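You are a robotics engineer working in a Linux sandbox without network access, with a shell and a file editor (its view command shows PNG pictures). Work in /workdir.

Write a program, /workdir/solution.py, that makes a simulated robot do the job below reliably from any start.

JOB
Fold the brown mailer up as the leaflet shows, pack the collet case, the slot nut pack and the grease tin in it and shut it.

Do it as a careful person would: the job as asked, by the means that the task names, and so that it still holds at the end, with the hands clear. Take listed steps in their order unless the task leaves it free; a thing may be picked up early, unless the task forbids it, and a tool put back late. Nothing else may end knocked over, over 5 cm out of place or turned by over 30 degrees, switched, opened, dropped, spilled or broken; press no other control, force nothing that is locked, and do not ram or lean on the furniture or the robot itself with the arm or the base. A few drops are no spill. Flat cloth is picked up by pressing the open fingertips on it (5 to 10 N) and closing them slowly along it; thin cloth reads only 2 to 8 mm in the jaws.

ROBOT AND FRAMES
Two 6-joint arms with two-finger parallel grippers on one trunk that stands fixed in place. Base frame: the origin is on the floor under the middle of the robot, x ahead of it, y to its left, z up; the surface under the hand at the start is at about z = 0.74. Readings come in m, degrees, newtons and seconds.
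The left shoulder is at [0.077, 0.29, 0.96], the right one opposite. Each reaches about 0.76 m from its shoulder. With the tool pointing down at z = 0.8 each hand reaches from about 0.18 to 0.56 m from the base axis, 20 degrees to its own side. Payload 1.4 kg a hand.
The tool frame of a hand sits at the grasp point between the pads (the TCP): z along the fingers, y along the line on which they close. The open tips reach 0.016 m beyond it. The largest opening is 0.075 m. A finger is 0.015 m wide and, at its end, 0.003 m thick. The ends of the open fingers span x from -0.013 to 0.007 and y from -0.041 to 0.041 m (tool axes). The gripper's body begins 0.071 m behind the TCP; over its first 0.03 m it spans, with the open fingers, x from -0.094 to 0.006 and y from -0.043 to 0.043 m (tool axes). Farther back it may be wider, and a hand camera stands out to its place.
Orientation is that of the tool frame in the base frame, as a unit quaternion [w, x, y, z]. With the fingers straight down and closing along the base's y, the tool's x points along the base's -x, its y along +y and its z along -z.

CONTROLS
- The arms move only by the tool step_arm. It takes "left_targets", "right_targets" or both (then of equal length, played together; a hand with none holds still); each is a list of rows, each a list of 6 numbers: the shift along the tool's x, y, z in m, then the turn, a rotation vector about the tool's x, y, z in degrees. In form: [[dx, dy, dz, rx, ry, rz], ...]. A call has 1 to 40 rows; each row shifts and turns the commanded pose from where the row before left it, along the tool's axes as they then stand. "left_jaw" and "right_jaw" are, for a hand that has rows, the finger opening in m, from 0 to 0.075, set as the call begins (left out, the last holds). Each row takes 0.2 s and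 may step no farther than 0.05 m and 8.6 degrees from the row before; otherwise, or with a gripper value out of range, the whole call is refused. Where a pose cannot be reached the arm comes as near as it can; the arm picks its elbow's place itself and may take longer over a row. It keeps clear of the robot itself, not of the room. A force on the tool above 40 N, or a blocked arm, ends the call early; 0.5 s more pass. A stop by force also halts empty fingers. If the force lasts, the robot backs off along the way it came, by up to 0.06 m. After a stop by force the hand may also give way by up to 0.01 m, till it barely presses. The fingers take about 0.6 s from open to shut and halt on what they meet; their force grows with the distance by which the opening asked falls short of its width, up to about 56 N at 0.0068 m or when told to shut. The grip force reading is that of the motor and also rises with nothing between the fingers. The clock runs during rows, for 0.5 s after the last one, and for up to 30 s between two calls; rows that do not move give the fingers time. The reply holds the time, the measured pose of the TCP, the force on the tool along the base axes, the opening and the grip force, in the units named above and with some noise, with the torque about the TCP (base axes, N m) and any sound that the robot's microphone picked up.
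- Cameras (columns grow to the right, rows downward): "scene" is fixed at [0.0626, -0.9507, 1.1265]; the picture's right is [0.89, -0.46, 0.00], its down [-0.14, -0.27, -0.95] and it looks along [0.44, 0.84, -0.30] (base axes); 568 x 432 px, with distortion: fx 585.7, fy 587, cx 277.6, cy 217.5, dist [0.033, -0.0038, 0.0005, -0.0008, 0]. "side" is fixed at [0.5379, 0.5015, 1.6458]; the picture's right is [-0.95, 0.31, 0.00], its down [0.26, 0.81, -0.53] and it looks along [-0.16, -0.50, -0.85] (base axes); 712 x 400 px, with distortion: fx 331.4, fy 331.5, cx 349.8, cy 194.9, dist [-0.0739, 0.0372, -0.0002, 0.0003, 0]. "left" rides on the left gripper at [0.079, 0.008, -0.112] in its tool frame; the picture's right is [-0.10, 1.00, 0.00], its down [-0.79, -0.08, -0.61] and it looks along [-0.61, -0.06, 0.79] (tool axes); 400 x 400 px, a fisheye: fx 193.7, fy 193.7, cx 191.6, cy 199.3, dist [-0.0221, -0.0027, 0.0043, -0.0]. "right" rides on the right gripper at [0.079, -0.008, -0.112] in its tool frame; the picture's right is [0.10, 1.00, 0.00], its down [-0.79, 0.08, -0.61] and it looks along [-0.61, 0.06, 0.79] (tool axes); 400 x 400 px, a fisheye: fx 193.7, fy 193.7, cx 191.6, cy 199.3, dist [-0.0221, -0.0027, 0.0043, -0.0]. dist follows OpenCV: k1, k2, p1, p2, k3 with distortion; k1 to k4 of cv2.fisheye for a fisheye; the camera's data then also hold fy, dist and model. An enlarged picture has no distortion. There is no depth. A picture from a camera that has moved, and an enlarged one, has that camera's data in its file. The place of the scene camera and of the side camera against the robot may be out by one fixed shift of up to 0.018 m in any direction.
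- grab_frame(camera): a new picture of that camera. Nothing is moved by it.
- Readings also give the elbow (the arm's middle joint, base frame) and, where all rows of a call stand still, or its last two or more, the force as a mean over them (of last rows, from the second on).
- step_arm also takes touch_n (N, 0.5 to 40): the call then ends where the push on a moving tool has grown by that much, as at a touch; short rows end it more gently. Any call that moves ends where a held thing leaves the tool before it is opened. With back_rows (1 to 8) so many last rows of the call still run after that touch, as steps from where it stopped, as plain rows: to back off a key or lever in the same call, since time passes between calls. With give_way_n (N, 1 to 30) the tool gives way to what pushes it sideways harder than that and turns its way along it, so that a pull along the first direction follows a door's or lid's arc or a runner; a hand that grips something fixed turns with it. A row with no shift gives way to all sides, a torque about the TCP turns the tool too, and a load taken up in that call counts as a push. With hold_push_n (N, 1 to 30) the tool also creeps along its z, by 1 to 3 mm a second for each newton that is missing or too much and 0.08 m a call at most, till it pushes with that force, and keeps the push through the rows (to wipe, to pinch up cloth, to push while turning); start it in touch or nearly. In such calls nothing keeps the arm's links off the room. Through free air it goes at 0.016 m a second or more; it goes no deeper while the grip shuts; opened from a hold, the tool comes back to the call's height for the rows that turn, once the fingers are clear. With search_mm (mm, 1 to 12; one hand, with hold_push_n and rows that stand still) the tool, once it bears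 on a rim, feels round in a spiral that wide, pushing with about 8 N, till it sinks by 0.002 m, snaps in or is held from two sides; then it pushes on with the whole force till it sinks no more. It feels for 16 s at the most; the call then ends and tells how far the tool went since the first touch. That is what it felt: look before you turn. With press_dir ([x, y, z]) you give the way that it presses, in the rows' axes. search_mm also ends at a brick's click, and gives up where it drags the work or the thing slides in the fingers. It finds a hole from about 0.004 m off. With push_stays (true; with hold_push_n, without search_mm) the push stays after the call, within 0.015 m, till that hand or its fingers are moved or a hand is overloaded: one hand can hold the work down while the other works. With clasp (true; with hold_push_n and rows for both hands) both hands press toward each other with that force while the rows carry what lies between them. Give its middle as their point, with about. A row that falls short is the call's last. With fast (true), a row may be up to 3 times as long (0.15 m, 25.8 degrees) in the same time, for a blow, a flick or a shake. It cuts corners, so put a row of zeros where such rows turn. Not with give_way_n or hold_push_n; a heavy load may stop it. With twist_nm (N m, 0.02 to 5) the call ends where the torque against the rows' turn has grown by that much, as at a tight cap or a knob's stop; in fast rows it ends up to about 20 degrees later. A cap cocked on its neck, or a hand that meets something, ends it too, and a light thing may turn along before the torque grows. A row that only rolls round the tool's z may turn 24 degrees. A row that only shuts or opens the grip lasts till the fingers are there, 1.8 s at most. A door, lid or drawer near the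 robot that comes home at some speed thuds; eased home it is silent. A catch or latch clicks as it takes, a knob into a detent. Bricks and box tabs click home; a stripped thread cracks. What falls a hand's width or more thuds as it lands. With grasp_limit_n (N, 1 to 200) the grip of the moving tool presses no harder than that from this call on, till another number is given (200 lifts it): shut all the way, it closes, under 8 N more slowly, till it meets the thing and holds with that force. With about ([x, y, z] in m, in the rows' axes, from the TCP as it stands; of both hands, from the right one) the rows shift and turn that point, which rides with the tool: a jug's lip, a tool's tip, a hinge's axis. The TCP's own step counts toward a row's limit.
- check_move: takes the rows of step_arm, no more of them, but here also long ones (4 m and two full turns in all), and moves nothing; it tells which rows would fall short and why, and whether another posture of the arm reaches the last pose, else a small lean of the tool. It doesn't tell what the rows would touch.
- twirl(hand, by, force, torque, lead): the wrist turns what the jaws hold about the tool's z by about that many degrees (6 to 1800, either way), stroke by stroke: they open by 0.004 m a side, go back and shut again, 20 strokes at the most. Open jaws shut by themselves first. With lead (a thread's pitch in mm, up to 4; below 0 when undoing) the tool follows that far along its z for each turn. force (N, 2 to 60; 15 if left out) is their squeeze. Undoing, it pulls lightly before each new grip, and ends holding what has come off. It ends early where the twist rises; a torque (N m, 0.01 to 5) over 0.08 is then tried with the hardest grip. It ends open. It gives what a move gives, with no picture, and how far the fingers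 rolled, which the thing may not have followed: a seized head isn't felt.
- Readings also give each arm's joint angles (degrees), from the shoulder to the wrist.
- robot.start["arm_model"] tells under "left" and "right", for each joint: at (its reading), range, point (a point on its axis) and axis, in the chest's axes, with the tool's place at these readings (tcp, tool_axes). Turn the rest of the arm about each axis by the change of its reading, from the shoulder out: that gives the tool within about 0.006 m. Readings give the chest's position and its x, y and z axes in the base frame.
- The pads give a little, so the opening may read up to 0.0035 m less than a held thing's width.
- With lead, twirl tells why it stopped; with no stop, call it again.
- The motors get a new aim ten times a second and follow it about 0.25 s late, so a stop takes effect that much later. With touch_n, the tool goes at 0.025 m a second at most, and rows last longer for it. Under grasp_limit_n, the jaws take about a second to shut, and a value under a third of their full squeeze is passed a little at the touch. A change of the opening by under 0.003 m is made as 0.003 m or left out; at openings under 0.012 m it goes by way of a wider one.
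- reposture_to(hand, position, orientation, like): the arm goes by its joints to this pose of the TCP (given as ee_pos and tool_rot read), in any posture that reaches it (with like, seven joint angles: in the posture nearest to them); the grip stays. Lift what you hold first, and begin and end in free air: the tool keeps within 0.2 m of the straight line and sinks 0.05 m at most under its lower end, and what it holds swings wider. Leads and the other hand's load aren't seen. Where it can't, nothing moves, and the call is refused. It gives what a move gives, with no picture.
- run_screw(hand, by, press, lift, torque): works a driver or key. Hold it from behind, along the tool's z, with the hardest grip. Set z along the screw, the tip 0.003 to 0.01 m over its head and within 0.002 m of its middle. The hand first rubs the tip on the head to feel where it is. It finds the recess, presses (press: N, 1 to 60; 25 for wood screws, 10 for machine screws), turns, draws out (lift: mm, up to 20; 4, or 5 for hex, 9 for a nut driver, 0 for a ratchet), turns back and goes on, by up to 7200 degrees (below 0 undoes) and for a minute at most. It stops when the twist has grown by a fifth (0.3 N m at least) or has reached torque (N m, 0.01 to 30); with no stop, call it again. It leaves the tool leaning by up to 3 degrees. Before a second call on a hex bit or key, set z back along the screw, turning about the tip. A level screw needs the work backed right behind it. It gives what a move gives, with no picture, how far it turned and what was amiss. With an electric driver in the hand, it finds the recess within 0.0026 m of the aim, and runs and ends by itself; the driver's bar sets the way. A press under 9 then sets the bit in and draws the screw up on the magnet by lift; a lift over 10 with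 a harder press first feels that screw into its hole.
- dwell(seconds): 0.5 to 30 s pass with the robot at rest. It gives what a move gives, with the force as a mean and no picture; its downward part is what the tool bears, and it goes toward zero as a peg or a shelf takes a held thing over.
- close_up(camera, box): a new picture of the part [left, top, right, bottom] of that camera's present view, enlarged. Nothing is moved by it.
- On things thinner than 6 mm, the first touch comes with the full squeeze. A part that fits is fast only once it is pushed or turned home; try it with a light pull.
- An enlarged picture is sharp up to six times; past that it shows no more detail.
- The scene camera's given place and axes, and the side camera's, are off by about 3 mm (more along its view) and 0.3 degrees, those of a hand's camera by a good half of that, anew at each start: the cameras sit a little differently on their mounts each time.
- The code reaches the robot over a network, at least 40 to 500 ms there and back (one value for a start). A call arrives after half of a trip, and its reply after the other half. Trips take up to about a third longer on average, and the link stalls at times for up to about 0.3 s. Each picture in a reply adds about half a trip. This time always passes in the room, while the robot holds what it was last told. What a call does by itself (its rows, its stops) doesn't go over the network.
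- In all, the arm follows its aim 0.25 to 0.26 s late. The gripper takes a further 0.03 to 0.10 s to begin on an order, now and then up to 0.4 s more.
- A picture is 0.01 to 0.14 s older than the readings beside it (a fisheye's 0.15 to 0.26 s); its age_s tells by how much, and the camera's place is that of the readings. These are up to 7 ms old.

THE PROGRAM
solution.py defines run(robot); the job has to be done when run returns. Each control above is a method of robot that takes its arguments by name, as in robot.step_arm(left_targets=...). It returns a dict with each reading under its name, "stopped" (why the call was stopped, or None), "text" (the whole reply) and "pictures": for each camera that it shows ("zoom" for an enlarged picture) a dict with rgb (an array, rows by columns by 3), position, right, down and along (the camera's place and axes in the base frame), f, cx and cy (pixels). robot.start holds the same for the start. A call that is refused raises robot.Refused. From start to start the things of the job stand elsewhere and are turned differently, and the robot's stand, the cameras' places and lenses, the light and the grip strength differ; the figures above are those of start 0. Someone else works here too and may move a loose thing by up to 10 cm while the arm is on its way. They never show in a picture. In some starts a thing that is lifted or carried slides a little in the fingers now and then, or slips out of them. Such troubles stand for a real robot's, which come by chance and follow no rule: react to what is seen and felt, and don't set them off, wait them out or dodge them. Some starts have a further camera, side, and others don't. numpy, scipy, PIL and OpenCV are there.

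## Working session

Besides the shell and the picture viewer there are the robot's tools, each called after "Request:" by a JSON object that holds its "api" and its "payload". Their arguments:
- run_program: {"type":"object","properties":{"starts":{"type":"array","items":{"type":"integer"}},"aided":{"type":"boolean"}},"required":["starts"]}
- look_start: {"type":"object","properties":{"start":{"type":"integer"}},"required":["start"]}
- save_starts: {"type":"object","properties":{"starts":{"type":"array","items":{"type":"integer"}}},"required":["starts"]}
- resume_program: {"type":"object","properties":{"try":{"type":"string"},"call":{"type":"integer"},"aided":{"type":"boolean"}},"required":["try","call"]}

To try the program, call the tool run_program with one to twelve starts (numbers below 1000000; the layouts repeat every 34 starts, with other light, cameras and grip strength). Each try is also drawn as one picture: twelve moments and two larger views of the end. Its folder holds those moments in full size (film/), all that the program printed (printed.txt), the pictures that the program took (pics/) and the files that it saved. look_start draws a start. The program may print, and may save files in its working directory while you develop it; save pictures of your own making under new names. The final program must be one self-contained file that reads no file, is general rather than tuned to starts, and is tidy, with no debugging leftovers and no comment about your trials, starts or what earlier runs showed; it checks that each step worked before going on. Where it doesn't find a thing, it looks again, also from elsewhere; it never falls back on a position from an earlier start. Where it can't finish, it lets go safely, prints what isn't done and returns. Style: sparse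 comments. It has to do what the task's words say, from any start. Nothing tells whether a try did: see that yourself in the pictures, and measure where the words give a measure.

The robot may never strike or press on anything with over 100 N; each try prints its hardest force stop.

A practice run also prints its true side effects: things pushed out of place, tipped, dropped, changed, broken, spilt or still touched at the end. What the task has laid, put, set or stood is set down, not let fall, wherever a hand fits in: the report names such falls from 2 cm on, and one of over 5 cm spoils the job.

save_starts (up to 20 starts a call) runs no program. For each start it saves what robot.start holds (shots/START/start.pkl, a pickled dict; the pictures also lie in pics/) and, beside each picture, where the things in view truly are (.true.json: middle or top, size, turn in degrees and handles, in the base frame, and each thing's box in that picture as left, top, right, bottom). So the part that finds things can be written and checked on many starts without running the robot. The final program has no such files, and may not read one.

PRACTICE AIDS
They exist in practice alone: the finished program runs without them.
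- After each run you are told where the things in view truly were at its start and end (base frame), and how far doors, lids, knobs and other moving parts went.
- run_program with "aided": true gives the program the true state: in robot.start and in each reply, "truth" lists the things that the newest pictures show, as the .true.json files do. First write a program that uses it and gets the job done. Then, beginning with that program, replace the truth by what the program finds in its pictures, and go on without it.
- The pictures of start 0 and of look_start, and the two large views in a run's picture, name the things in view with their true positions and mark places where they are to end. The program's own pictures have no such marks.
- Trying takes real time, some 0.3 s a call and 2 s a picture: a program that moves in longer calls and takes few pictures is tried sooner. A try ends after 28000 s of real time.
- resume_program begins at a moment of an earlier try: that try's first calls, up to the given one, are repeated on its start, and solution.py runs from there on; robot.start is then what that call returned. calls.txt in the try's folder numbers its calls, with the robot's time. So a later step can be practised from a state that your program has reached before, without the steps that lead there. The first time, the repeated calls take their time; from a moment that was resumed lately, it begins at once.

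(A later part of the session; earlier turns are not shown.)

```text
truly, parts that move: brown mailer left inner wall turns from 90 (shut) to 0 (open) degrees: 0 at the start, 0 to 0 on the way, 0 at the end; brown mailer left wall top turns from 90 (shut) to 0 (open) degrees: 0 at the start, 0 to 0 on the way, 0 at the end; brown mailer left outer wall turns from 90 (shut) to 0 (open) degrees: -0 at the start, -0 to -0 on the way, -0 at the end; brown mailer left front ear turns from 90 (shut) to 0 (open) degrees: -0 at the start, -0 to 0.1 on the way, 0 at the end; brown mailer lid turns from 90 (shut) to 0 (open) degrees: -0 at the start, -0 to 0.1 on the way, 0 at the end; brown mailer left lid wing turns from 90 (shut) to 0 (open) degrees: 0 at the start, 0 to 0 on the way, 0 at the end; brown mailer tuck flap turns from 90 (shut) to 0 (open) degrees: -0 at the start, -0 to -0 on the way, -0 at the end; brown mailer back wall turns from 90 (shut) to 0 (open) degrees: -0 at the start, -0 to 0.1 on the way, -0 at the end
[57] seen [369.3  12.6 -27.4] err [-11.7   3.6   1.1] 
FAILED Trouble('the collet case is out of reach') [('arrange', 1222), ('clear', 1099), ('park', 1066)]
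[57]  | 381,9 y-28.5 t0

start 40: the program ran to its end; ended at 902 s after 439 calls; force stops 0; side effects: none; picture: runs/076_start40/film.png
truly, at the start (base frame, m): brown mailer middle [0.261, -0.083, 0.741], turned -70.0 degrees; collet case middle [0.414, -0.29, 0.75], turned -52.0 degrees; brown mailer inside top [0.265, -0.081, 0.743], turned -70.0 degrees; slot nut pack middle [0.319, -0.429, 0.751], turned -125.0 degrees; grease tin middle [0.32, 0.252, 0.749], turned -158.0 degrees; brown mailer left back ear middle [0.296, 0.051, 0.741], turned to 0.0 degrees (shut 90.0, open 0.0); brown mailer left outer wall middle [0.22, 0.03, 0.741], turned to -0.0 degrees (shut 90.0, open 0.0); brown mailer back wall middle [0.337, -0.055, 0.741], turned to -0.0 degrees (shut 90.0, open 0.0); brown mailer left wall top middle [0.209, 0.058, 0.741], turned to 0.0 degrees (shut 90.0, open 0.0); brown mailer right inner wall middle [0.322, -0.251, 0.741], turned to 0.0 degrees (shut 90.0, open 0.0); brown mailer left inner wall middle [0.199, 0.086, 0.741], turned to 0.0 degrees (shut 90.0, open 0.0); brown mailer left lid wing middle [0.377, 0.067, 0.741], turned to 0.0 degrees (shut 90.0, open 0.0); brown mailer right wall top middle [0.312, -0.224, 0.741], turned to 0.0 degrees (shut 90.0, open 0.0); brown mailer left front ear middle [0.147, -0.003, 0.741], turned to -0.0 degrees (shut 90.0, open 0.0); brown mailer lid middle [0.411, -0.028, 0.741], turned to -0.0 degrees (shut 90.0, open 0.0); brown mailer right outer wall middle [0.302, -0.195, 0.741], turned to -0.0 degrees (shut 90.0, open 0.0)
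truly, at the end (base frame, m): brown mailer middle [0.402, 0.02, 0.741], turned -88.0 degrees; collet case middle [0.399, -0.035, 0.753], turned 1.0 degrees; brown mailer inside top [0.406, 0.02, 0.743], turned -88.0 degrees; slot nut pack middle [0.394, 0.073, 0.754], turned -4.0 degrees; grease tin middle [0.394, 0.022, 0.752], turned -68.0 degrees; brown mailer right wall top middle [0.404, -0.071, 0.795], turned to 79.2 degrees (shut 90.0, open 0.0); brown mailer left wall top middle [0.399, 0.11, 0.795], turned to 80.7 degrees (shut 90.0, open 0.0); brown mailer left back ear middle [0.429, 0.11, 0.766], turned to 89.5 degrees (shut 90.0, open 0.0); brown mailer right back ear middle [0.434, -0.07, 0.766], turned to 89.5 degrees (shut 90.0, open 0.0); brown mailer right outer wall middle [0.404, -0.074, 0.768], turned to 89.6 degrees (shut 90.0, open 0.0); brown mailer left outer wall middle [0.399, 0.113, 0.768], turned to 89.5 degrees (shut 90.0, open 0.0); brown mailer right lid wing middle [0.404, -0.063, 0.773], turned to 88.8 degrees (shut 90.0, open 0.0); brown mailer right inner wall middle [0.404, -0.067, 0.77], turned to 99.9 degrees (shut 90.0, open 0.0); brown mailer left lid wing middle [0.4, 0.102, 0.773], turned to 88.8 degrees (shut 90.0, open 0.0); brown mailer left inner wall middle [0.399, 0.106, 0.77], turned to 98.5 degrees (shut 90.0, open 0.0); brown mailer left front ear middle [0.368, 0.109, 0.767], turned to 89.5 degrees (shut 90.0, open 0.0)
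truly, parts that move: brown mailer left back ear turns from 90 (shut) to 0 (open) degrees: 0 at the start, -4.6 to 138.5 on the way, 89.5 at the end; brown mailer left outer wall turns from 90 (shut) to 0 (open) degrees: -0 at the start, -0.3 to 90.5 on the way, 89.5 at the end; brown mailer back wall turns from 90 (shut) to 0 (open) degrees: -0 at the start, -0 to 91.4 on the way, 91.4 at the end; brown mailer left wall top turns from 90 (shut) to 0 (open) degrees: 0 at the start, 0 to 98.3 on the way, 80.7 at the end; brown mailer right inner wall turns from 90 (shut) to 0 (open) degrees: 0 at the start, -1.1 to 112.4 on the way, 99.9 at the end; brown mailer left inner wall turns from 90 (shut) to 0 (open) degrees: 0 at the start, 0 to 109.6 on the way, 98.5 at the end; brown mailer left lid wing turns from 90 (shut) to 0 (open) degrees: 0 at the start, -3.5 to 91.9 on the way, 88.8 at the end; brown mailer right wall top turns from 90 (shut) to 0 (open) degrees: 0 at the start, 0 to 80.9 on the way, 79.2 at the end
[436] off | 402,20 y-88.2 t0 
[439] seen [395.9  30.7 -86.8] err [-6.1 10.7  1.7] lid=91/83
== saved z at call 439 t=902

start 41: the program ran to its end; ended at 581 s after 283 calls; force stops 0; side effects: none; picture: runs/076_start41/film.png
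truly, at the start (base frame, m): brown mailer middle [0.259, 0.145, 0.741], turned -93.0 degrees; collet case middle [0.298, -0.142, 0.75], turned 0.0 degrees; brown mailer inside top [0.263, 0.145, 0.743], turned -93.0 degrees; slot nut pack middle [0.473, -0.068, 0.751], turned -118.0 degrees; grease tin middle [0.419, 0.348, 0.749], turned -87.0 degrees; brown mailer right inner wall middle [0.25, -0.034, 0.741], turned to 0.0 degrees (shut 90.0, open 0.0); brown mailer right wall top middle [0.251, -0.005, 0.741], turned to 0.0 degrees (shut 90.0, open 0.0); brown mailer right outer wall middle [0.253, 0.025, 0.741], turned to -0.0 degrees (shut 90.0, open 0.0); brown mailer right back ear middle [0.332, 0.028, 0.741], turned to 0.0 degrees (shut 90.0, open 0.0); brown mailer right front ear middle [0.174, 0.036, 0.741], turned to -0.0 degrees (shut 90.0, open 0.0); brown mailer left outer wall middle [0.265, 0.265, 0.741], turned to -0.0 degrees (shut 90.0, open 0.0); brown mailer left wall top middle [0.267, 0.295, 0.741], turned to 0.0 degrees (shut 90.0, open 0.0); brown mailer left back ear middle [0.344, 0.254, 0.741], turned to 0.0 degrees (shut 90.0, open 0.0); brown mailer left inner wall middle [0.269, 0.324, 0.741], turned to 0.0 degrees (shut 90.0, open 0.0); brown mailer right lid wing middle [0.414, 0.036, 0.741], turned to 0.0 degrees (shut 90.0, open 0.0); brown mailer left front ear middle [0.186, 0.263, 0.741], turned to -0.0 degrees (shut 90.0, open 0.0)
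truly, at the end (base frame, m): brown mailer middle [0.375, 0.034, 0.789], turned 2.0 degrees; collet case middle [0.242, -0.215, 0.75], turned 69.0 degrees; brown mailer inside top [0.375, 0.037, 0.786], turned 2.0 degrees; slot nut pack middle [0.236, -0.357, 0.751], turned -113.0 degrees; grease tin middle [0.467, 0.458, 0.749], turned -88.0 degrees; brown mailer front wall middle [0.375, 0.03, 0.852], turned to 81.8 degrees (shut 90.0, open 0.0); brown mailer right front ear middle [0.467, 0.046, 0.833], turned to 83.7 degrees (shut 90.0, open 0.0); brown mailer left front ear middle [0.282, 0.04, 0.833], turned to 83.9 degrees (shut 90.0, open 0.0); brown mailer right outer wall middle [0.484, 0.056, 0.799], turned to 51.4 degrees (shut 90.0, open 0.0); brown mailer tuck flap middle [0.369, 0.239, 0.743], turned to -0.5 degrees (shut 90.0, open 0.0); brown mailer right inner wall middle [0.475, 0.088, 0.816], turned to 66.9 degrees (shut 90.0, open 0.0); brown mailer right wall top middle [0.5, 0.078, 0.81], turned to 40.1 degrees (shut 90.0, open 0.0); brown mailer left outer wall middle [0.255, 0.032, 0.79], turned to 3.1 degrees (shut 90.0, open 0.0); brown mailer right back ear middle [0.467, 0.083, 0.768], turned to 82.0 degrees (shut 90.0, open 0.0); brown mailer left wall top middle [0.225, 0.032, 0.791], turned to -0.3 degrees (shut 90.0, open 0.0); brown mailer back wall middle [0.373, 0.086, 0.746], turned to 72.0 degrees (shut 90.0, open 0.0)
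truly, parts that move: brown mailer right inner wall turns from 90 (shut) to 0 (open) degrees: 0 at the start, -0.3 to 113.8 on the way, 66.9 at the end; brown mailer right wall top turns from 90 (shut) to 0 (open) degrees: 0 at the start, -0.2 to 76.4 on the way, 40.1 at the end; brown mailer right outer wall turns from 90 (shut) to 0 (open) degrees: -0 at the start, -0 to 90.6 on the way, 51.4 at the end; brown mailer right back ear turns from 90 (shut) to 0 (open) degrees: 0 at the start, -1.2 to 138.9 on the way, 82 at the end; brown mailer right front ear turns from 90 (shut) to 0 (open) degrees: -0 at the start, -7.1 to 141.5 on the way, 83.7 at the end; brown mailer left outer wall turns from 90 (shut) to 0 (open) degrees: -0 at the start, -0 to 3.1 on the way, 3.1 at the end; brown mailer left wall top turns from 90 (shut) to 0 (open) degrees: 0 at the start, -0.3 to 1.1 on the way, -0.3 at the end; brown mailer left back ear turns from 90 (shut) to 0 (open) degrees: 0 at the start, -4.3 to 136.6 on the way, 80 at the end
[283] fit 0.186 | 375,34 y2.5 t62 
FAILED Trouble('the mailer does not look as it should') [('fold_sides', 1605), ('attempt', 917), ('g', 1840), ('inspect', 883)]
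[283]  | 375,34 y2.5 t62

start 44: the program ran to its end; ended at 919 s after 425 calls; force stops 1, the hardest at 40 N; side effects: none; picture: runs/076_start44/film.png
truly, at the start (base frame, m): brown mailer middle [0.462, 0.123, 0.741], turned 64.0 degrees; collet case middle [0.329, -0.218, 0.75], turned -178.0 degrees; brown mailer inside top [0.458, 0.125, 0.743], turned 64.0 degrees; slot nut pack middle [0.427, -0.278, 0.751], turned 33.0 degrees; grease tin middle [0.36, 0.404, 0.749], turned 18.0 degrees; brown mailer lid middle [0.318, 0.192, 0.741], turned to -0.0 degrees (shut 90.0, open 0.0); brown mailer right lid wing middle [0.361, 0.284, 0.741], turned to 0.0 degrees (shut 90.0, open 0.0); brown mailer tuck flap middle [0.25, 0.225, 0.741], turned to -0.0 degrees (shut 90.0, open 0.0); brown mailer back wall middle [0.389, 0.158, 0.741], turned to -0.0 degrees (shut 90.0, open 0.0); brown mailer right back ear middle [0.44, 0.259, 0.741], turned to 0.0 degrees (shut 90.0, open 0.0); brown mailer left lid wing middle [0.273, 0.102, 0.741], turned to 0.0 degrees (shut 90.0, open 0.0); brown mailer left inner wall middle [0.384, -0.038, 0.741], turned to 0.0 degrees (shut 90.0, open 0.0); brown mailer left back ear middle [0.341, 0.055, 0.741], turned to 0.0 degrees (shut 90.0, open 0.0); brown mailer right outer wall middle [0.514, 0.231, 0.741], turned to -0.0 degrees (shut 90.0, open 0.0); brown mailer left wall top middle [0.396, -0.012, 0.741], turned to 0.0 degrees (shut 90.0, open 0.0); brown mailer right wall top middle [0.527, 0.258, 0.741], turned to 0.0 degrees (shut 90.0, open 0.0)
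truly, at the end (base frame, m): brown mailer middle [0.392, 0.024, 0.741], turned -86.0 degrees; collet case middle [0.394, -0.026, 0.753], turned -176.0 degrees; brown mailer inside top [0.396, 0.024, 0.743], turned -86.0 degrees; slot nut pack middle [0.386, 0.068, 0.754], turned 4.0 degrees; grease tin middle [0.383, 0.024, 0.752], turned 22.0 degrees; brown mailer right wall top middle [0.399, -0.066, 0.795], turned to 80.9 degrees (shut 90.0, open 0.0); brown mailer left wall top middle [0.385, 0.113, 0.795], turned to 82.6 degrees (shut 90.0, open 0.0); brown mailer left back ear middle [0.414, 0.116, 0.766], turned to 89.5 degrees (shut 90.0, open 0.0); brown mailer right back ear middle [0.428, -0.064, 0.766], turned to 89.5 degrees (shut 90.0, open 0.0); brown mailer right outer wall middle [0.399, -0.07, 0.768], turned to 89.5 degrees (shut 90.0, open 0.0); brown mailer right lid wing middle [0.398, -0.059, 0.773], turned to 88.8 degrees (shut 90.0, open 0.0); brown mailer right inner wall middle [0.398, -0.063, 0.77], turned to 98.2 degrees (shut 90.0, open 0.0); brown mailer left outer wall middle [0.384, 0.117, 0.768], turned to 89.5 degrees (shut 90.0, open 0.0); brown mailer left lid wing middle [0.385, 0.106, 0.773], turned to 88.8 degrees (shut 90.0, open 0.0); brown mailer left inner wall middle [0.385, 0.11, 0.769], turned to 96.6 degrees (shut 90.0, open 0.0); brown mailer right front ear middle [0.368, -0.069, 0.767], turned to 89.5 degrees (shut 90.0, open 0.0)
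truly, parts that move: brown mailer lid turns from 90 (shut) to 0 (open) degrees: -0 at the start, -0 to 91.2 on the way, 91.2 at the end; brown mailer right lid wing turns from 90 (shut) to 0 (open) degrees: 0 at the start, -0.8 to 91.9 on the way, 88.8 at the end; brown mailer tuck flap turns from 90 (shut) to 0 (open) degrees: -0 at the start, -0 to 118.6 on the way, 88.3 at the end; brown mailer back wall turns from 90 (shut) to 0 (open) degrees: -0 at the start, -0 to 91.4 on the way, 91.3 at the end; brown mailer right back ear turns from 90 (shut) to 0 (open) degrees: 0 at the start, -1.1 to 144.7 on the way, 89.5 at the end; brown mailer left lid wing turns from 90 (shut) to 0 (open) degrees: 0 at the start, -5.9 to 89.7 on the way, 88.8 at the end; brown mailer left inner wall turns from 90 (shut) to 0 (open) degrees: 0 at the start, -0.1 to 108.9 on the way, 96.6 at the end; brown mailer left back ear turns from 90 (shut) to 0 (open) degrees: 0 at the start, -4.2 to 137.5 on the way, 89.5 at the end
[422] off | 392,24 y-85.5 t0 
[425] seen [387.9  26.  -84.4] err [-4.1  2.   1.1] lid=91/84
== saved z at call 425 t=918

start 46: the program ran to its end; ended at 858 s after 411 calls; force stops 1, the hardest at 40 N; side effects: none; picture: runs/076_start46/film.png
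truly, at the start (base frame, m): brown mailer middle [0.456, 0.07, 0.741], turned -55.0 degrees; collet case middle [0.56, -0.201, 0.75], turned 151.0 degrees; brown mailer inside top [0.459, 0.073, 0.743], turned -55.0 degrees; slot nut pack middle [0.517, -0.304, 0.751], turned -126.0 degrees; grease tin middle [0.515, 0.345, 0.749], turned -48.0 degrees; brown mailer right front ear middle [0.457, -0.068, 0.741], turned to -0.0 degrees (shut 90.0, open 0.0); brown mailer front wall middle [0.391, 0.024, 0.741], turned to 0.0 degrees (shut 90.0, open 0.0); brown mailer right outer wall middle [0.525, -0.028, 0.741], turned to -0.0 degrees (shut 90.0, open 0.0); brown mailer left front ear middle [0.326, 0.117, 0.741], turned to -0.0 degrees (shut 90.0, open 0.0); brown mailer right wall top middle [0.543, -0.052, 0.741], turned to 0.0 degrees (shut 90.0, open 0.0); brown mailer right inner wall middle [0.56, -0.076, 0.741], turned to 0.0 degrees (shut 90.0, open 0.0); brown mailer left outer wall middle [0.387, 0.168, 0.741], turned to -0.0 degrees (shut 90.0, open 0.0); brown mailer left inner wall middle [0.353, 0.217, 0.741], turned to 0.0 degrees (shut 90.0, open 0.0); brown mailer right back ear middle [0.586, 0.023, 0.741], turned to 0.0 degrees (shut 90.0, open 0.0); brown mailer back wall middle [0.522, 0.117, 0.741], turned to -0.0 degrees (shut 90.0, open 0.0); brown mailer left wall top middle [0.37, 0.193, 0.741], turned to 0.0 degrees (shut 90.0, open 0.0)
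truly, at the end (base frame, m): brown mailer middle [0.397, 0.018, 0.741], turned -85.0 degrees; collet case middle [0.399, -0.033, 0.753], turned -175.0 degrees; brown mailer inside top [0.401, 0.019, 0.743], turned -85.0 degrees; slot nut pack middle [0.387, 0.074, 0.754], turned 175.0 degrees; grease tin middle [0.389, 0.021, 0.752], turned -38.0 degrees; brown mailer right wall top middle [0.405, -0.071, 0.795], turned to 79.9 degrees (shut 90.0, open 0.0); brown mailer left wall top middle [0.389, 0.108, 0.795], turned to 83.4 degrees (shut 90.0, open 0.0); brown mailer right back ear middle [0.434, -0.069, 0.766], turned to 89.5 degrees (shut 90.0, open 0.0); brown mailer right outer wall middle [0.405, -0.075, 0.768], turned to 89.6 degrees (shut 90.0, open 0.0); brown mailer left back ear middle [0.419, 0.111, 0.766], turned to 89.5 degrees (shut 90.0, open 0.0); brown mailer right lid wing middle [0.404, -0.064, 0.773], turned to 88.8 degrees (shut 90.0, open 0.0); brown mailer right inner wall middle [0.404, -0.068, 0.77], turned to 99.2 degrees (shut 90.0, open 0.0); brown mailer left outer wall middle [0.389, 0.112, 0.768], turned to 89.5 degrees (shut 90.0, open 0.0); brown mailer left lid wing middle [0.39, 0.101, 0.773], turned to 88.8 degrees (shut 90.0, open 0.0); brown mailer left inner wall middle [0.389, 0.105, 0.769], turned to 95.8 degrees (shut 90.0, open 0.0); brown mailer right front ear middle [0.374, -0.074, 0.767], turned to 89.5 degrees (shut 90.0, open 0.0)
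truly, parts that move: brown mailer right front ear turns from 90 (shut) to 0 (open) degrees: -0 at the start, -9.3 to 143.2 on the way, 89.5 at the end; brown mailer front wall turns from 90 (shut) to 0 (open) degrees: 0 at the start, 0 to 139.2 on the way, 89.1 at the end; brown mailer right outer wall turns from 90 (shut) to 0 (open) degrees: -0 at the start, -0.4 to 90.5 on the way, 89.6 at the end; brown mailer left front ear turns from 90 (shut) to 0 (open) degrees: -0 at the start, -4.2 to 143.9 on the way, 89.5 at the end; brown mailer right wall top turns from 90 (shut) to 0 (open) degrees: 0 at the start, -0.3 to 89.4 on the way, 79.9 at the end; brown mailer right inner wall turns from 90 (shut) to 0 (open) degrees: 0 at the start, -0.1 to 106.4 on the way, 99.2 at the end; brown mailer left outer wall turns from 90 (shut) to 0 (open) degrees: -0 at the start, -0.3 to 90.5 on the way, 89.5 at the end; brown mailer left inner wall turns from 90 (shut) to 0 (open) degrees: 0 at the start, 0 to 110.1 on the way, 95.8 at the end
[411] fit 0.010 | 397,18 y-85.1 t0 
[411] seen [390.3  18.6 -84.9] err [-6.7  0.6  0.2] front=89/93 back=91/88 lid=91/86 topL=83/79 innerL=96/100
== saved z at call 411 t=857

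start 47: the program ran to its end; ended at 475 s after 246 calls; force stops 1, the hardest at 40 N; side effects: none; picture: runs/076_start47/film.png
truly, at the start (base frame, m): brown mailer middle [0.42, 0.181, 0.741], turned -179.0 degrees; collet case middle [0.329, -0.203, 0.75], turned 24.0 degrees; brown mailer inside top [0.42, 0.177, 0.743], turned -179.0 degrees; slot nut pack middle [0.561, -0.13, 0.751], turned 49.0 degrees; grease tin middle [0.273, 0.359, 0.749], turned -20.0 degrees; brown mailer right front ear middle [0.306, 0.259, 0.741], turned to -0.0 degrees (shut 90.0, open 0.0); brown mailer right outer wall middle [0.3, 0.18, 0.741], turned to -0.0 degrees (shut 90.0, open 0.0); brown mailer right wall top middle [0.27, 0.179, 0.741], turned to 0.0 degrees (shut 90.0, open 0.0); brown mailer right lid wing middle [0.321, 0.019, 0.741], turned to 0.0 degrees (shut 90.0, open 0.0); brown mailer right inner wall middle [0.241, 0.179, 0.741], turned to 0.0 degrees (shut 90.0, open 0.0); brown mailer front wall middle [0.419, 0.262, 0.741], turned to 0.0 degrees (shut 90.0, open 0.0); brown mailer right back ear middle [0.308, 0.1, 0.741], turned to 0.0 degrees (shut 90.0, open 0.0); brown mailer tuck flap middle [0.424, -0.053, 0.741], turned to -0.0 degrees (shut 90.0, open 0.0); brown mailer lid middle [0.423, 0.022, 0.741], turned to -0.0 degrees (shut 90.0, open 0.0); brown mailer back wall middle [0.421, 0.101, 0.741], turned to -0.0 degrees (shut 90.0, open 0.0); brown mailer left front ear middle [0.532, 0.262, 0.741], turned to -0.0 degrees (shut 90.0, open 0.0)
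truly, at the end (base frame, m): brown mailer middle [0.392, 0.027, 0.742], turned -95.0 degrees; collet case middle [0.247, -0.253, 0.75], turned 64.0 degrees; brown mailer inside top [0.396, 0.026, 0.743], turned -95.0 degrees; slot nut pack middle [0.341, -0.341, 0.751], turned -4.0 degrees; grease tin middle [0.273, 0.359, 0.749], turned -20.0 degrees; brown mailer left inner wall middle [0.406, 0.205, 0.742], turned to -0.1 degrees (shut 90.0, open 0.0); brown mailer left wall top middle [0.404, 0.176, 0.742], turned to 0.1 degrees (shut 90.0, open 0.0); brown mailer right inner wall middle [0.378, -0.152, 0.742], turned to -0.2 degrees (shut 90.0, open 0.0); brown mailer right back ear middle [0.462, -0.093, 0.742], turned to 1.2 degrees (shut 90.0, open 0.0); brown mailer left back ear middle [0.48, 0.134, 0.742], turned to 0.1 degrees (shut 90.0, open 0.0); brown mailer right wall top middle [0.38, -0.123, 0.742], turned to 0.1 degrees (shut 90.0, open 0.0); brown mailer left outer wall middle [0.402, 0.146, 0.742], turned to 0.1 degrees (shut 90.0, open 0.0); brown mailer left front ear middle [0.346, 0.144, 0.767], turned to 4.3 degrees (shut 90.0, open 0.0); brown mailer right outer wall middle [0.383, -0.093, 0.742], turned to 0.5 degrees (shut 90.0, open 0.0); brown mailer right front ear middle [0.326, -0.082, 0.766], turned to -1.0 degrees (shut 90.0, open 0.0); brown mailer right lid wing middle [0.544, -0.087, 0.742], turned to 1.2 degrees (shut 90.0, open 0.0)
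truly, parts that move: brown mailer right front ear turns from 90 (shut) to 0 (open) degrees: -0 at the start, -8.8 to 0.3 on the way, -1 at the end; brown mailer right outer wall turns from 90 (shut) to 0 (open) degrees: -0 at the start, -0 to 2.4 on the way, 0.5 at the end; brown mailer right wall top turns from 90 (shut) to 0 (open) degrees: 0 at the start, -0.3 to 0.1 on the way, 0.1 at the end; brown mailer right lid wing turns from 90 (shut) to 0 (open) degrees: 0 at the start, -0.3 to 1.4 on the way, 1.2 at the end; brown mailer right inner wall turns from 90 (shut) to 0 (open) degrees: 0 at the start, -0.2 to 0 on the way, -0.2 at the end; brown mailer front wall turns from 90 (shut) to 0 (open) degrees: 0 at the start, 0 to 139 on the way, 82.1 at the end; brown mailer right back ear turns from 90 (shut) to 0 (open) degrees: 0 at the start, 0 to 1.9 on the way, 1.2 at the end; brown mailer tuck flap turns from 90 (shut) to 0 (open) degrees: -0 at the start, -0 to 0.1 on the way, 0.1 at the end
[246] seen [390.9  37.3 -92.3] err [-1.1 10.3  2.2] 
FAILED Trouble('raising the back wall failed') [('fold_back', 1584), ('attempt', 919)]
[246]  | 392,27 y-94.5 t0 front=82 feL=4 feR=-1

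start 56: the program ran to its end; ended at 932 s after 476 calls; force stops 0; side effects: none; picture: runs/076_start56/film.png
truly, at the start (base frame, m): brown mailer middle [0.352, 0.064, 0.741], turned -93.0 degrees; collet case middle [0.297, -0.332, 0.75], turned 36.0 degrees; brown mailer inside top [0.356, 0.064, 0.743], turned -93.0 degrees; slot nut pack middle [0.28, -0.158, 0.751], turned -6.0 degrees; grease tin middle [0.47, 0.343, 0.749], turned 100.0 degrees; brown mailer left outer wall middle [0.357, 0.184, 0.741], turned to -0.0 degrees (shut 90.0, open 0.0); brown mailer left wall top middle [0.359, 0.214, 0.741], turned to 0.0 degrees (shut 90.0, open 0.0); brown mailer right inner wall middle [0.344, -0.115, 0.741], turned to 0.0 degrees (shut 90.0, open 0.0); brown mailer left inner wall middle [0.36, 0.243, 0.741], turned to 0.0 degrees (shut 90.0, open 0.0); brown mailer right wall top middle [0.345, -0.085, 0.741], turned to 0.0 degrees (shut 90.0, open 0.0); brown mailer right outer wall middle [0.347, -0.056, 0.741], turned to -0.0 degrees (shut 90.0, open 0.0); brown mailer left front ear middle [0.278, 0.181, 0.741], turned to -0.0 degrees (shut 90.0, open 0.0); brown mailer right front ear middle [0.268, -0.046, 0.741], turned to -0.0 degrees (shut 90.0, open 0.0); brown mailer left back ear middle [0.436, 0.174, 0.741], turned to 0.0 degrees (shut 90.0, open 0.0); brown mailer right back ear middle [0.426, -0.053, 0.741], turned to 0.0 degrees (shut 90.0, open 0.0); brown mailer front wall middle [0.272, 0.068, 0.741], turned to 0.0 degrees (shut 90.0, open 0.0)
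truly, at the end (base frame, m): brown mailer middle [0.384, 0.105, 0.741], turned -86.0 degrees; collet case middle [0.297, -0.332, 0.75], turned 36.0 degrees; brown mailer inside top [0.388, 0.105, 0.743], turned -86.0 degrees; slot nut pack middle [0.264, -0.213, 0.751], turned 71.0 degrees; grease tin middle [0.528, 0.383, 0.749], turned 99.0 degrees; brown mailer left lid wing middle [0.43, 0.209, 0.848], turned to 11.9 degrees (shut 90.0, open 0.0); brown mailer right lid wing middle [0.447, 0.008, 0.848], turned to 0.8 degrees (shut 90.0, open 0.0); brown mailer right wall top middle [0.39, 0.015, 0.795], turned to 80.1 degrees (shut 90.0, open 0.0); brown mailer left inner wall middle [0.373, 0.278, 0.761], turned to 2.1 degrees (shut 90.0, open 0.0); brown mailer tuck flap middle [0.442, 0.109, 0.922], turned to 0.1 degrees (shut 90.0, open 0.0); brown mailer left back ear middle [0.411, 0.205, 0.767], turned to 69.7 degrees (shut 90.0, open 0.0); brown mailer right back ear middle [0.421, 0.017, 0.767], turned to 89.5 degrees (shut 90.0, open 0.0); brown mailer right outer wall middle [0.39, 0.012, 0.768], turned to 89.5 degrees (shut 90.0, open 0.0); brown mailer left wall top middle [0.375, 0.254, 0.744], turned to 32.5 degrees (shut 90.0, open 0.0); brown mailer right inner wall middle [0.39, 0.019, 0.77], turned to 99.0 degrees (shut 90.0, open 0.0); brown mailer lid middle [0.441, 0.109, 0.847], turned to 0.5 degrees (shut 90.0, open 0.0)
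truly, parts that move: brown mailer left outer wall turns from 90 (shut) to 0 (open) degrees: -0 at the start, -0.4 to 15.1 on the way, 0.7 at the end; brown mailer left wall top turns from 90 (shut) to 0 (open) degrees: 0 at the start, -0.2 to 64.4 on the way, 32.5 at the end; brown mailer right inner wall turns from 90 (shut) to 0 (open) degrees: 0 at the start, 0 to 110.3 on the way, 99 at the end; brown mailer left inner wall turns from 90 (shut) to 0 (open) degrees: 0 at the start, -0.2 to 15.5 on the way, 2.1 at the end; brown mailer right wall top turns from 90 (shut) to 0 (open) degrees: 0 at the start, 0 to 90.1 on the way, 80.1 at the end; brown mailer right outer wall turns from 90 (shut) to 0 (open) degrees: -0 at the start, -0.2 to 90.8 on the way, 89.5 at the end; brown mailer left front ear turns from 90 (shut) to 0 (open) degrees: -0 at the start, -4.6 to 146.1 on the way, 86.5 at the end; brown mailer right front ear turns from 90 (shut) to 0 (open) degrees: -0 at the start, -9.4 to 144.1 on the way, 89.5 at the end
[476] seen [380.6 110.9 -86.2] err [-3.4  5.9  0.1] topL=32/-0 innerL=2/31
FAILED Trouble('rolling a side wall in failed') [('fold_sides', 1605), ('attempt', 919)]
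[476]  | 384,105 y-86.3 t0

start 59: the program ran to its end; ended at 329 s after 152 calls; force stops 0; side effects: none; picture: runs/076_start59/film.png
truly, at the start (base frame, m): brown mailer middle [0.367, -0.035, 0.741], turned -25.0 degrees; collet case middle [0.222, -0.348, 0.75], turned -17.0 degrees; brown mailer inside top [0.369, -0.031, 0.743], turned -25.0 degrees; slot nut pack middle [0.253, -0.206, 0.751], turned -170.0 degrees; grease tin middle [0.238, 0.28, 0.749], turned -63.0 degrees; brown mailer left outer wall middle [0.259, 0.017, 0.741], turned to -0.0 degrees (shut 90.0, open 0.0); brown mailer left wall top middle [0.232, 0.029, 0.741], turned to 0.0 degrees (shut 90.0, open 0.0); brown mailer left back ear middle [0.299, 0.085, 0.741], turned to 0.0 degrees (shut 90.0, open 0.0); brown mailer left inner wall middle [0.206, 0.042, 0.741], turned to 0.0 degrees (shut 90.0, open 0.0); brown mailer left front ear middle [0.231, -0.058, 0.741], turned to -0.0 degrees (shut 90.0, open 0.0); brown mailer left lid wing middle [0.345, 0.154, 0.741], turned to 0.0 degrees (shut 90.0, open 0.0); brown mailer back wall middle [0.402, 0.038, 0.741], turned to -0.0 degrees (shut 90.0, open 0.0); brown mailer front wall middle [0.333, -0.107, 0.741], turned to 0.0 degrees (shut 90.0, open 0.0); brown mailer lid middle [0.436, 0.109, 0.741], turned to -0.0 degrees (shut 90.0, open 0.0); brown mailer right front ear middle [0.436, -0.155, 0.741], turned to -0.0 degrees (shut 90.0, open 0.0); brown mailer tuck flap middle [0.468, 0.177, 0.741], turned to -0.0 degrees (shut 90.0, open 0.0)
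truly, at the end (base frame, m): brown mailer middle [0.376, 0.092, 0.741], turned -91.0 degrees; collet case middle [0.222, -0.348, 0.75], turned -17.0 degrees; brown mailer inside top [0.38, 0.092, 0.743], turned -91.0 degrees; slot nut pack middle [0.253, -0.206, 0.751], turned -170.0 degrees; grease tin middle [0.238, 0.28, 0.749], turned -63.0 degrees; brown mailer left lid wing middle [0.459, 0.192, 0.844], turned to 0.2 degrees (shut 90.0, open 0.0); brown mailer left back ear middle [0.439, 0.204, 0.766], turned to -1.2 degrees (shut 90.0, open 0.0); brown mailer tuck flap middle [0.476, 0.09, 0.916], turned to 0.2 degrees (shut 90.0, open 0.0); brown mailer left inner wall middle [0.378, 0.271, 0.742], turned to 0.0 degrees (shut 90.0, open 0.0); brown mailer left wall top middle [0.378, 0.241, 0.742], turned to 0.1 degrees (shut 90.0, open 0.0); brown mailer lid middle [0.457, 0.091, 0.843], turned to 0.2 degrees (shut 90.0, open 0.0); brown mailer left outer wall middle [0.378, 0.212, 0.742], turned to 0.2 degrees (shut 90.0, open 0.0); brown mailer left front ear middle [0.321, 0.206, 0.767], turned to 2.7 degrees (shut 90.0, open 0.0); leaflet middle [0.46, -0.486, 0.873], turned -103.0 degrees; brown mailer back wall middle [0.437, 0.091, 0.767], turned to 75.1 degrees (shut 90.0, open 0.0); brown mailer front wall middle [0.318, 0.092, 0.767], turned to 81.8 degrees (shut 90.0, open 0.0)
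truly, parts that move: brown mailer left outer wall turns from 90 (shut) to 0 (open) degrees: -0 at the start, -0.1 to 0.5 on the way, 0.2 at the end; brown mailer left wall top turns from 90 (shut) to 0 (open) degrees: 0 at the start, -0.1 to 0.1 on the way, 0.1 at the end; brown mailer left back ear turns from 90 (shut) to 0 (open) degrees: 0 at the start, -4.1 to 0.1 on the way, -1.2 at the end; brown mailer left inner wall turns from 90 (shut) to 0 (open) degrees: 0 at the start, -0.1 to 0 on the way, 0 at the end; brown mailer left front ear turns from 90 (shut) to 0 (open) degrees: -0 at the start, -4.9 to 40.1 on the way, 2.7 at the end; brown mailer left lid wing turns from 90 (shut) to 0 (open) degrees: 0 at the start, -6.1 to 33.1 on the way, 0.2 at the end; brown mailer back wall turns from 90 (shut) to 0 (open) degrees: -0 at the start, -0 to 80.6 on the way, 75.1 at the end; brown mailer front wall turns from 90 (shut) to 0 (open) degrees: 0 at the start, -0.1 to 139.4 on the way, 81.8 at the end
  [152] stopped: stopped in row 3 (left hand): the arm was blocked; the commanded pose is now the measured one
FAILED Trouble('stopped in row 3 (left hand): the arm was blocked; the commanded pose is now the measured one') [('fold_ears', 1597), ('attempt', 917), ('g', 1840), ('inspect', 876), ('look_from_both_sides', 842), ('travel', 812), ('swing', 373), ('send', 330)]
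[152]  | 376,92 y-90.7 t0

start 73: the program ran to its end; ended at 860 s after 416 calls; force stops 0; side effects: none; picture: runs/076_start73/film.png
truly, at the start (base frame, m): brown mailer middle [0.312, 0.102, 0.741], turned -85.0 degrees; collet case middle [0.511, -0.063, 0.75], turned 64.0 degrees; brown mailer inside top [0.316, 0.103, 0.743], turned -85.0 degrees; slot nut pack middle [0.349, -0.186, 0.751], turned -162.0 degrees; grease tin middle [0.267, 0.401, 0.749], turned 10.0 degrees; brown mailer right inner wall middle [0.327, -0.076, 0.741], turned to 0.0 degrees (shut 90.0, open 0.0); brown mailer right wall top middle [0.325, -0.047, 0.741], turned to 0.0 degrees (shut 90.0, open 0.0); brown mailer right outer wall middle [0.322, -0.017, 0.741], turned to -0.0 degrees (shut 90.0, open 0.0); brown mailer right back ear middle [0.4, -0.004, 0.741], turned to 0.0 degrees (shut 90.0, open 0.0); brown mailer right front ear middle [0.243, -0.018, 0.741], turned to -0.0 degrees (shut 90.0, open 0.0); brown mailer right lid wing middle [0.48, 0.015, 0.741], turned to 0.0 degrees (shut 90.0, open 0.0); brown mailer left outer wall middle [0.302, 0.222, 0.741], turned to -0.0 degrees (shut 90.0, open 0.0); brown mailer left front ear middle [0.223, 0.208, 0.741], turned to -0.0 degrees (shut 90.0, open 0.0); brown mailer left wall top middle [0.299, 0.251, 0.741], turned to 0.0 degrees (shut 90.0, open 0.0); brown mailer back wall middle [0.392, 0.109, 0.741], turned to -0.0 degrees (shut 90.0, open 0.0); brown mailer front wall middle [0.232, 0.095, 0.741], turned to 0.0 degrees (shut 90.0, open 0.0)
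truly, at the end (base frame, m): brown mailer middle [0.411, 0.019, 0.741], turned -89.0 degrees; collet case middle [0.409, -0.035, 0.753], turned -175.0 degrees; slot nut pack middle [0.407, 0.07, 0.754], turned 173.0 degrees; grease tin middle [0.401, 0.019, 0.752], turned 70.0 degrees; brown mailer right wall top middle [0.413, -0.071, 0.795], turned to 80.6 degrees (shut 90.0, open 0.0); brown mailer left wall top middle [0.409, 0.109, 0.795], turned to 82.2 degrees (shut 90.0, open 0.0); brown mailer right back ear middle [0.443, -0.071, 0.766], turned to 89.5 degrees (shut 90.0, open 0.0); brown mailer right outer wall middle [0.413, -0.075, 0.768], turned to 89.5 degrees (shut 90.0, open 0.0); brown mailer right lid wing middle [0.413, -0.064, 0.773], turned to 88.8 degrees (shut 90.0, open 0.0); brown mailer right inner wall middle [0.413, -0.068, 0.77], turned to 98.5 degrees (shut 90.0, open 0.0); brown mailer left back ear middle [0.439, 0.109, 0.766], turned to 89.5 degrees (shut 90.0, open 0.0); leaflet middle [0.563, -0.359, 0.873], turned -97.0 degrees; brown mailer left outer wall middle [0.409, 0.112, 0.768], turned to 89.5 degrees (shut 90.0, open 0.0); brown mailer left lid wing middle [0.41, 0.101, 0.773], turned to 88.8 degrees (shut 90.0, open 0.0); brown mailer left inner wall middle [0.41, 0.105, 0.769], turned to 97.0 degrees (shut 90.0, open 0.0); brown mailer right front ear middle [0.382, -0.072, 0.767], turned to 89.5 degrees (shut 90.0, open 0.0)
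truly, parts that move: brown mailer right inner wall turns from 90 (shut) to 0 (open) degrees: 0 at the start, -0.5 to 103.6 on the way, 98.5 at the end; brown mailer right wall top turns from 90 (shut) to 0 (open) degrees: 0 at the start, -0.6 to 87.5 on the way, 80.6 at the end; brown mailer right outer wall turns from 90 (shut) to 0 (open) degrees: -0 at the start, -0 to 90.4 on the way, 89.5 at the end; brown mailer right back ear turns from 90 (shut) to 0 (open) degrees: 0 at the start, -1 to 125.1 on the way, 89.5 at the end; brown mailer right front ear turns from 90 (shut) to 0 (open) degrees: -0 at the start, -9.5 to 142 on the way, 89.5 at the end; brown mailer right lid wing turns from 90 (shut) to 0 (open) degrees: 0 at the start, -0.5 to 90.3 on the way, 88.8 at the end; brown mailer left outer wall turns from 90 (shut) to 0 (open) degrees: -0 at the start, -0.3 to 90.5 on the way, 89.5 at the end; brown mailer left front ear turns from 90 (shut) to 0 (open) degrees: -0 at the start, -4.8 to 145.2 on the way, 89.5 at the end
[413] off | 411,19 y-88.8 t0 
[416] seen [406.7  22.9 -88.1] err [-4.3  3.9  0.7] lid=91/83
== saved z at call 416 t=859

start 79: the program ran to its end; ended at 1038 s after 475 calls; force stops 1, the hardest at 40 N; side effects: none; picture: runs/076_start79/film.png
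truly, at the start (base frame, m): brown mailer middle [0.483, -0.013, 0.741], turned 4.0 degrees; collet case middle [0.341, -0.343, 0.75], turned -128.0 degrees; brown mailer inside top [0.483, -0.009, 0.743], turned 4.0 degrees; slot nut pack middle [0.43, -0.34, 0.751], turned 120.0 degrees; grease tin middle [0.393, 0.303, 0.749], turned 60.0 degrees; brown mailer left front ear middle [0.375, -0.099, 0.741], turned to -0.0 degrees (shut 90.0, open 0.0); brown mailer left inner wall middle [0.305, -0.024, 0.741], turned to -0.0 degrees (shut 90.0, open 0.0); brown mailer left back ear middle [0.365, 0.059, 0.741], turned to 0.0 degrees (shut 90.0, open 0.0); brown mailer left wall top middle [0.334, -0.022, 0.741], turned to -0.0 degrees (shut 90.0, open 0.0); brown mailer left outer wall middle [0.364, -0.02, 0.741], turned to -0.0 degrees (shut 90.0, open 0.0); brown mailer left lid wing middle [0.372, 0.141, 0.741], turned to 0.0 degrees (shut 90.0, open 0.0); brown mailer front wall middle [0.488, -0.093, 0.741], turned to 0.0 degrees (shut 90.0, open 0.0); brown mailer back wall middle [0.478, 0.068, 0.741], turned to -0.0 degrees (shut 90.0, open 0.0); brown mailer lid middle [0.473, 0.147, 0.741], turned to -0.0 degrees (shut 90.0, open 0.0); brown mailer tuck flap middle [0.469, 0.222, 0.741], turned to -0.0 degrees (shut 90.0, open 0.0); brown mailer right front ear middle [0.602, -0.084, 0.741], turned to -0.0 degrees (shut 90.0, open 0.0)
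truly, at the end (base frame, m): brown mailer middle [0.394, 0.037, 0.741], turned -90.0 degrees; collet case middle [0.39, -0.015, 0.753], turned 179.0 degrees; brown mailer inside top [0.398, 0.037, 0.743], turned -90.0 degrees; slot nut pack middle [0.389, 0.083, 0.754], turned -179.0 degrees; grease tin middle [0.381, 0.04, 0.752], turned 60.0 degrees; brown mailer left wall top middle [0.394, 0.128, 0.795], turned to 81.5 degrees (shut 90.0, open 0.0); brown mailer right wall top middle [0.395, -0.053, 0.795], turned to 81.7 degrees (shut 90.0, open 0.0); brown mailer left back ear middle [0.423, 0.128, 0.766], turned to 89.5 degrees (shut 90.0, open 0.0); brown mailer right back ear middle [0.425, -0.053, 0.766], turned to 89.5 degrees (shut 90.0, open 0.0); brown mailer left outer wall middle [0.393, 0.131, 0.768], turned to 89.5 degrees (shut 90.0, open 0.0); brown mailer right outer wall middle [0.395, -0.056, 0.768], turned to 89.5 degrees (shut 90.0, open 0.0); brown mailer left lid wing middle [0.394, 0.12, 0.773], turned to 88.8 degrees (shut 90.0, open 0.0); brown mailer left inner wall middle [0.394, 0.124, 0.769], turned to 97.7 degrees (shut 90.0, open 0.0); brown mailer right lid wing middle [0.395, -0.045, 0.773], turned to 88.8 degrees (shut 90.0, open 0.0); brown mailer right inner wall middle [0.395, -0.049, 0.769], turned to 97.5 degrees (shut 90.0, open 0.0); brown mailer left front ear middle [0.363, 0.127, 0.767], turned to 89.5 degrees (shut 90.0, open 0.0)
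truly, parts that move: brown mailer left front ear turns from 90 (shut) to 0 (open) degrees: -0 at the start, -4.3 to 143.4 on the way, 89.5 at the end; brown mailer left inner wall turns from 90 (shut) to 0 (open) degrees: -0 at the start, -0 to 109.8 on the way, 97.7 at the end; brown mailer left back ear turns from 90 (shut) to 0 (open) degrees: 0 at the start, -3.7 to 136.8 on the way, 89.5 at the end; brown mailer left wall top turns from 90 (shut) to 0 (open) degrees: -0 at the start, -0 to 98.2 on the way, 81.5 at the end; brown mailer left outer wall turns from 90 (shut) to 0 (open) degrees: -0 at the start, -0.4 to 90.4 on the way, 89.5 at the end; brown mailer left lid wing turns from 90 (shut) to 0 (open) degrees: 0 at the start, -7.1 to 90.7 on the way, 88.8 at the end; brown mailer front wall turns from 90 (shut) to 0 (open) degrees: 0 at the start, -0.1 to 139.2 on the way, 89.1 at the end; brown mailer back wall turns from 90 (shut) to 0 (open) degrees: -0 at the start, -0 to 91.4 on the way, 91.3 at the end
[472] off | 394,37 y-89.7 t0 
[475] seen [400.7  35.3 -90.2] err [ 6.7 -1.7 -0.6] lid=91/84 topL=82/78 topR=82/78
== saved z at call 475 t=1037
```

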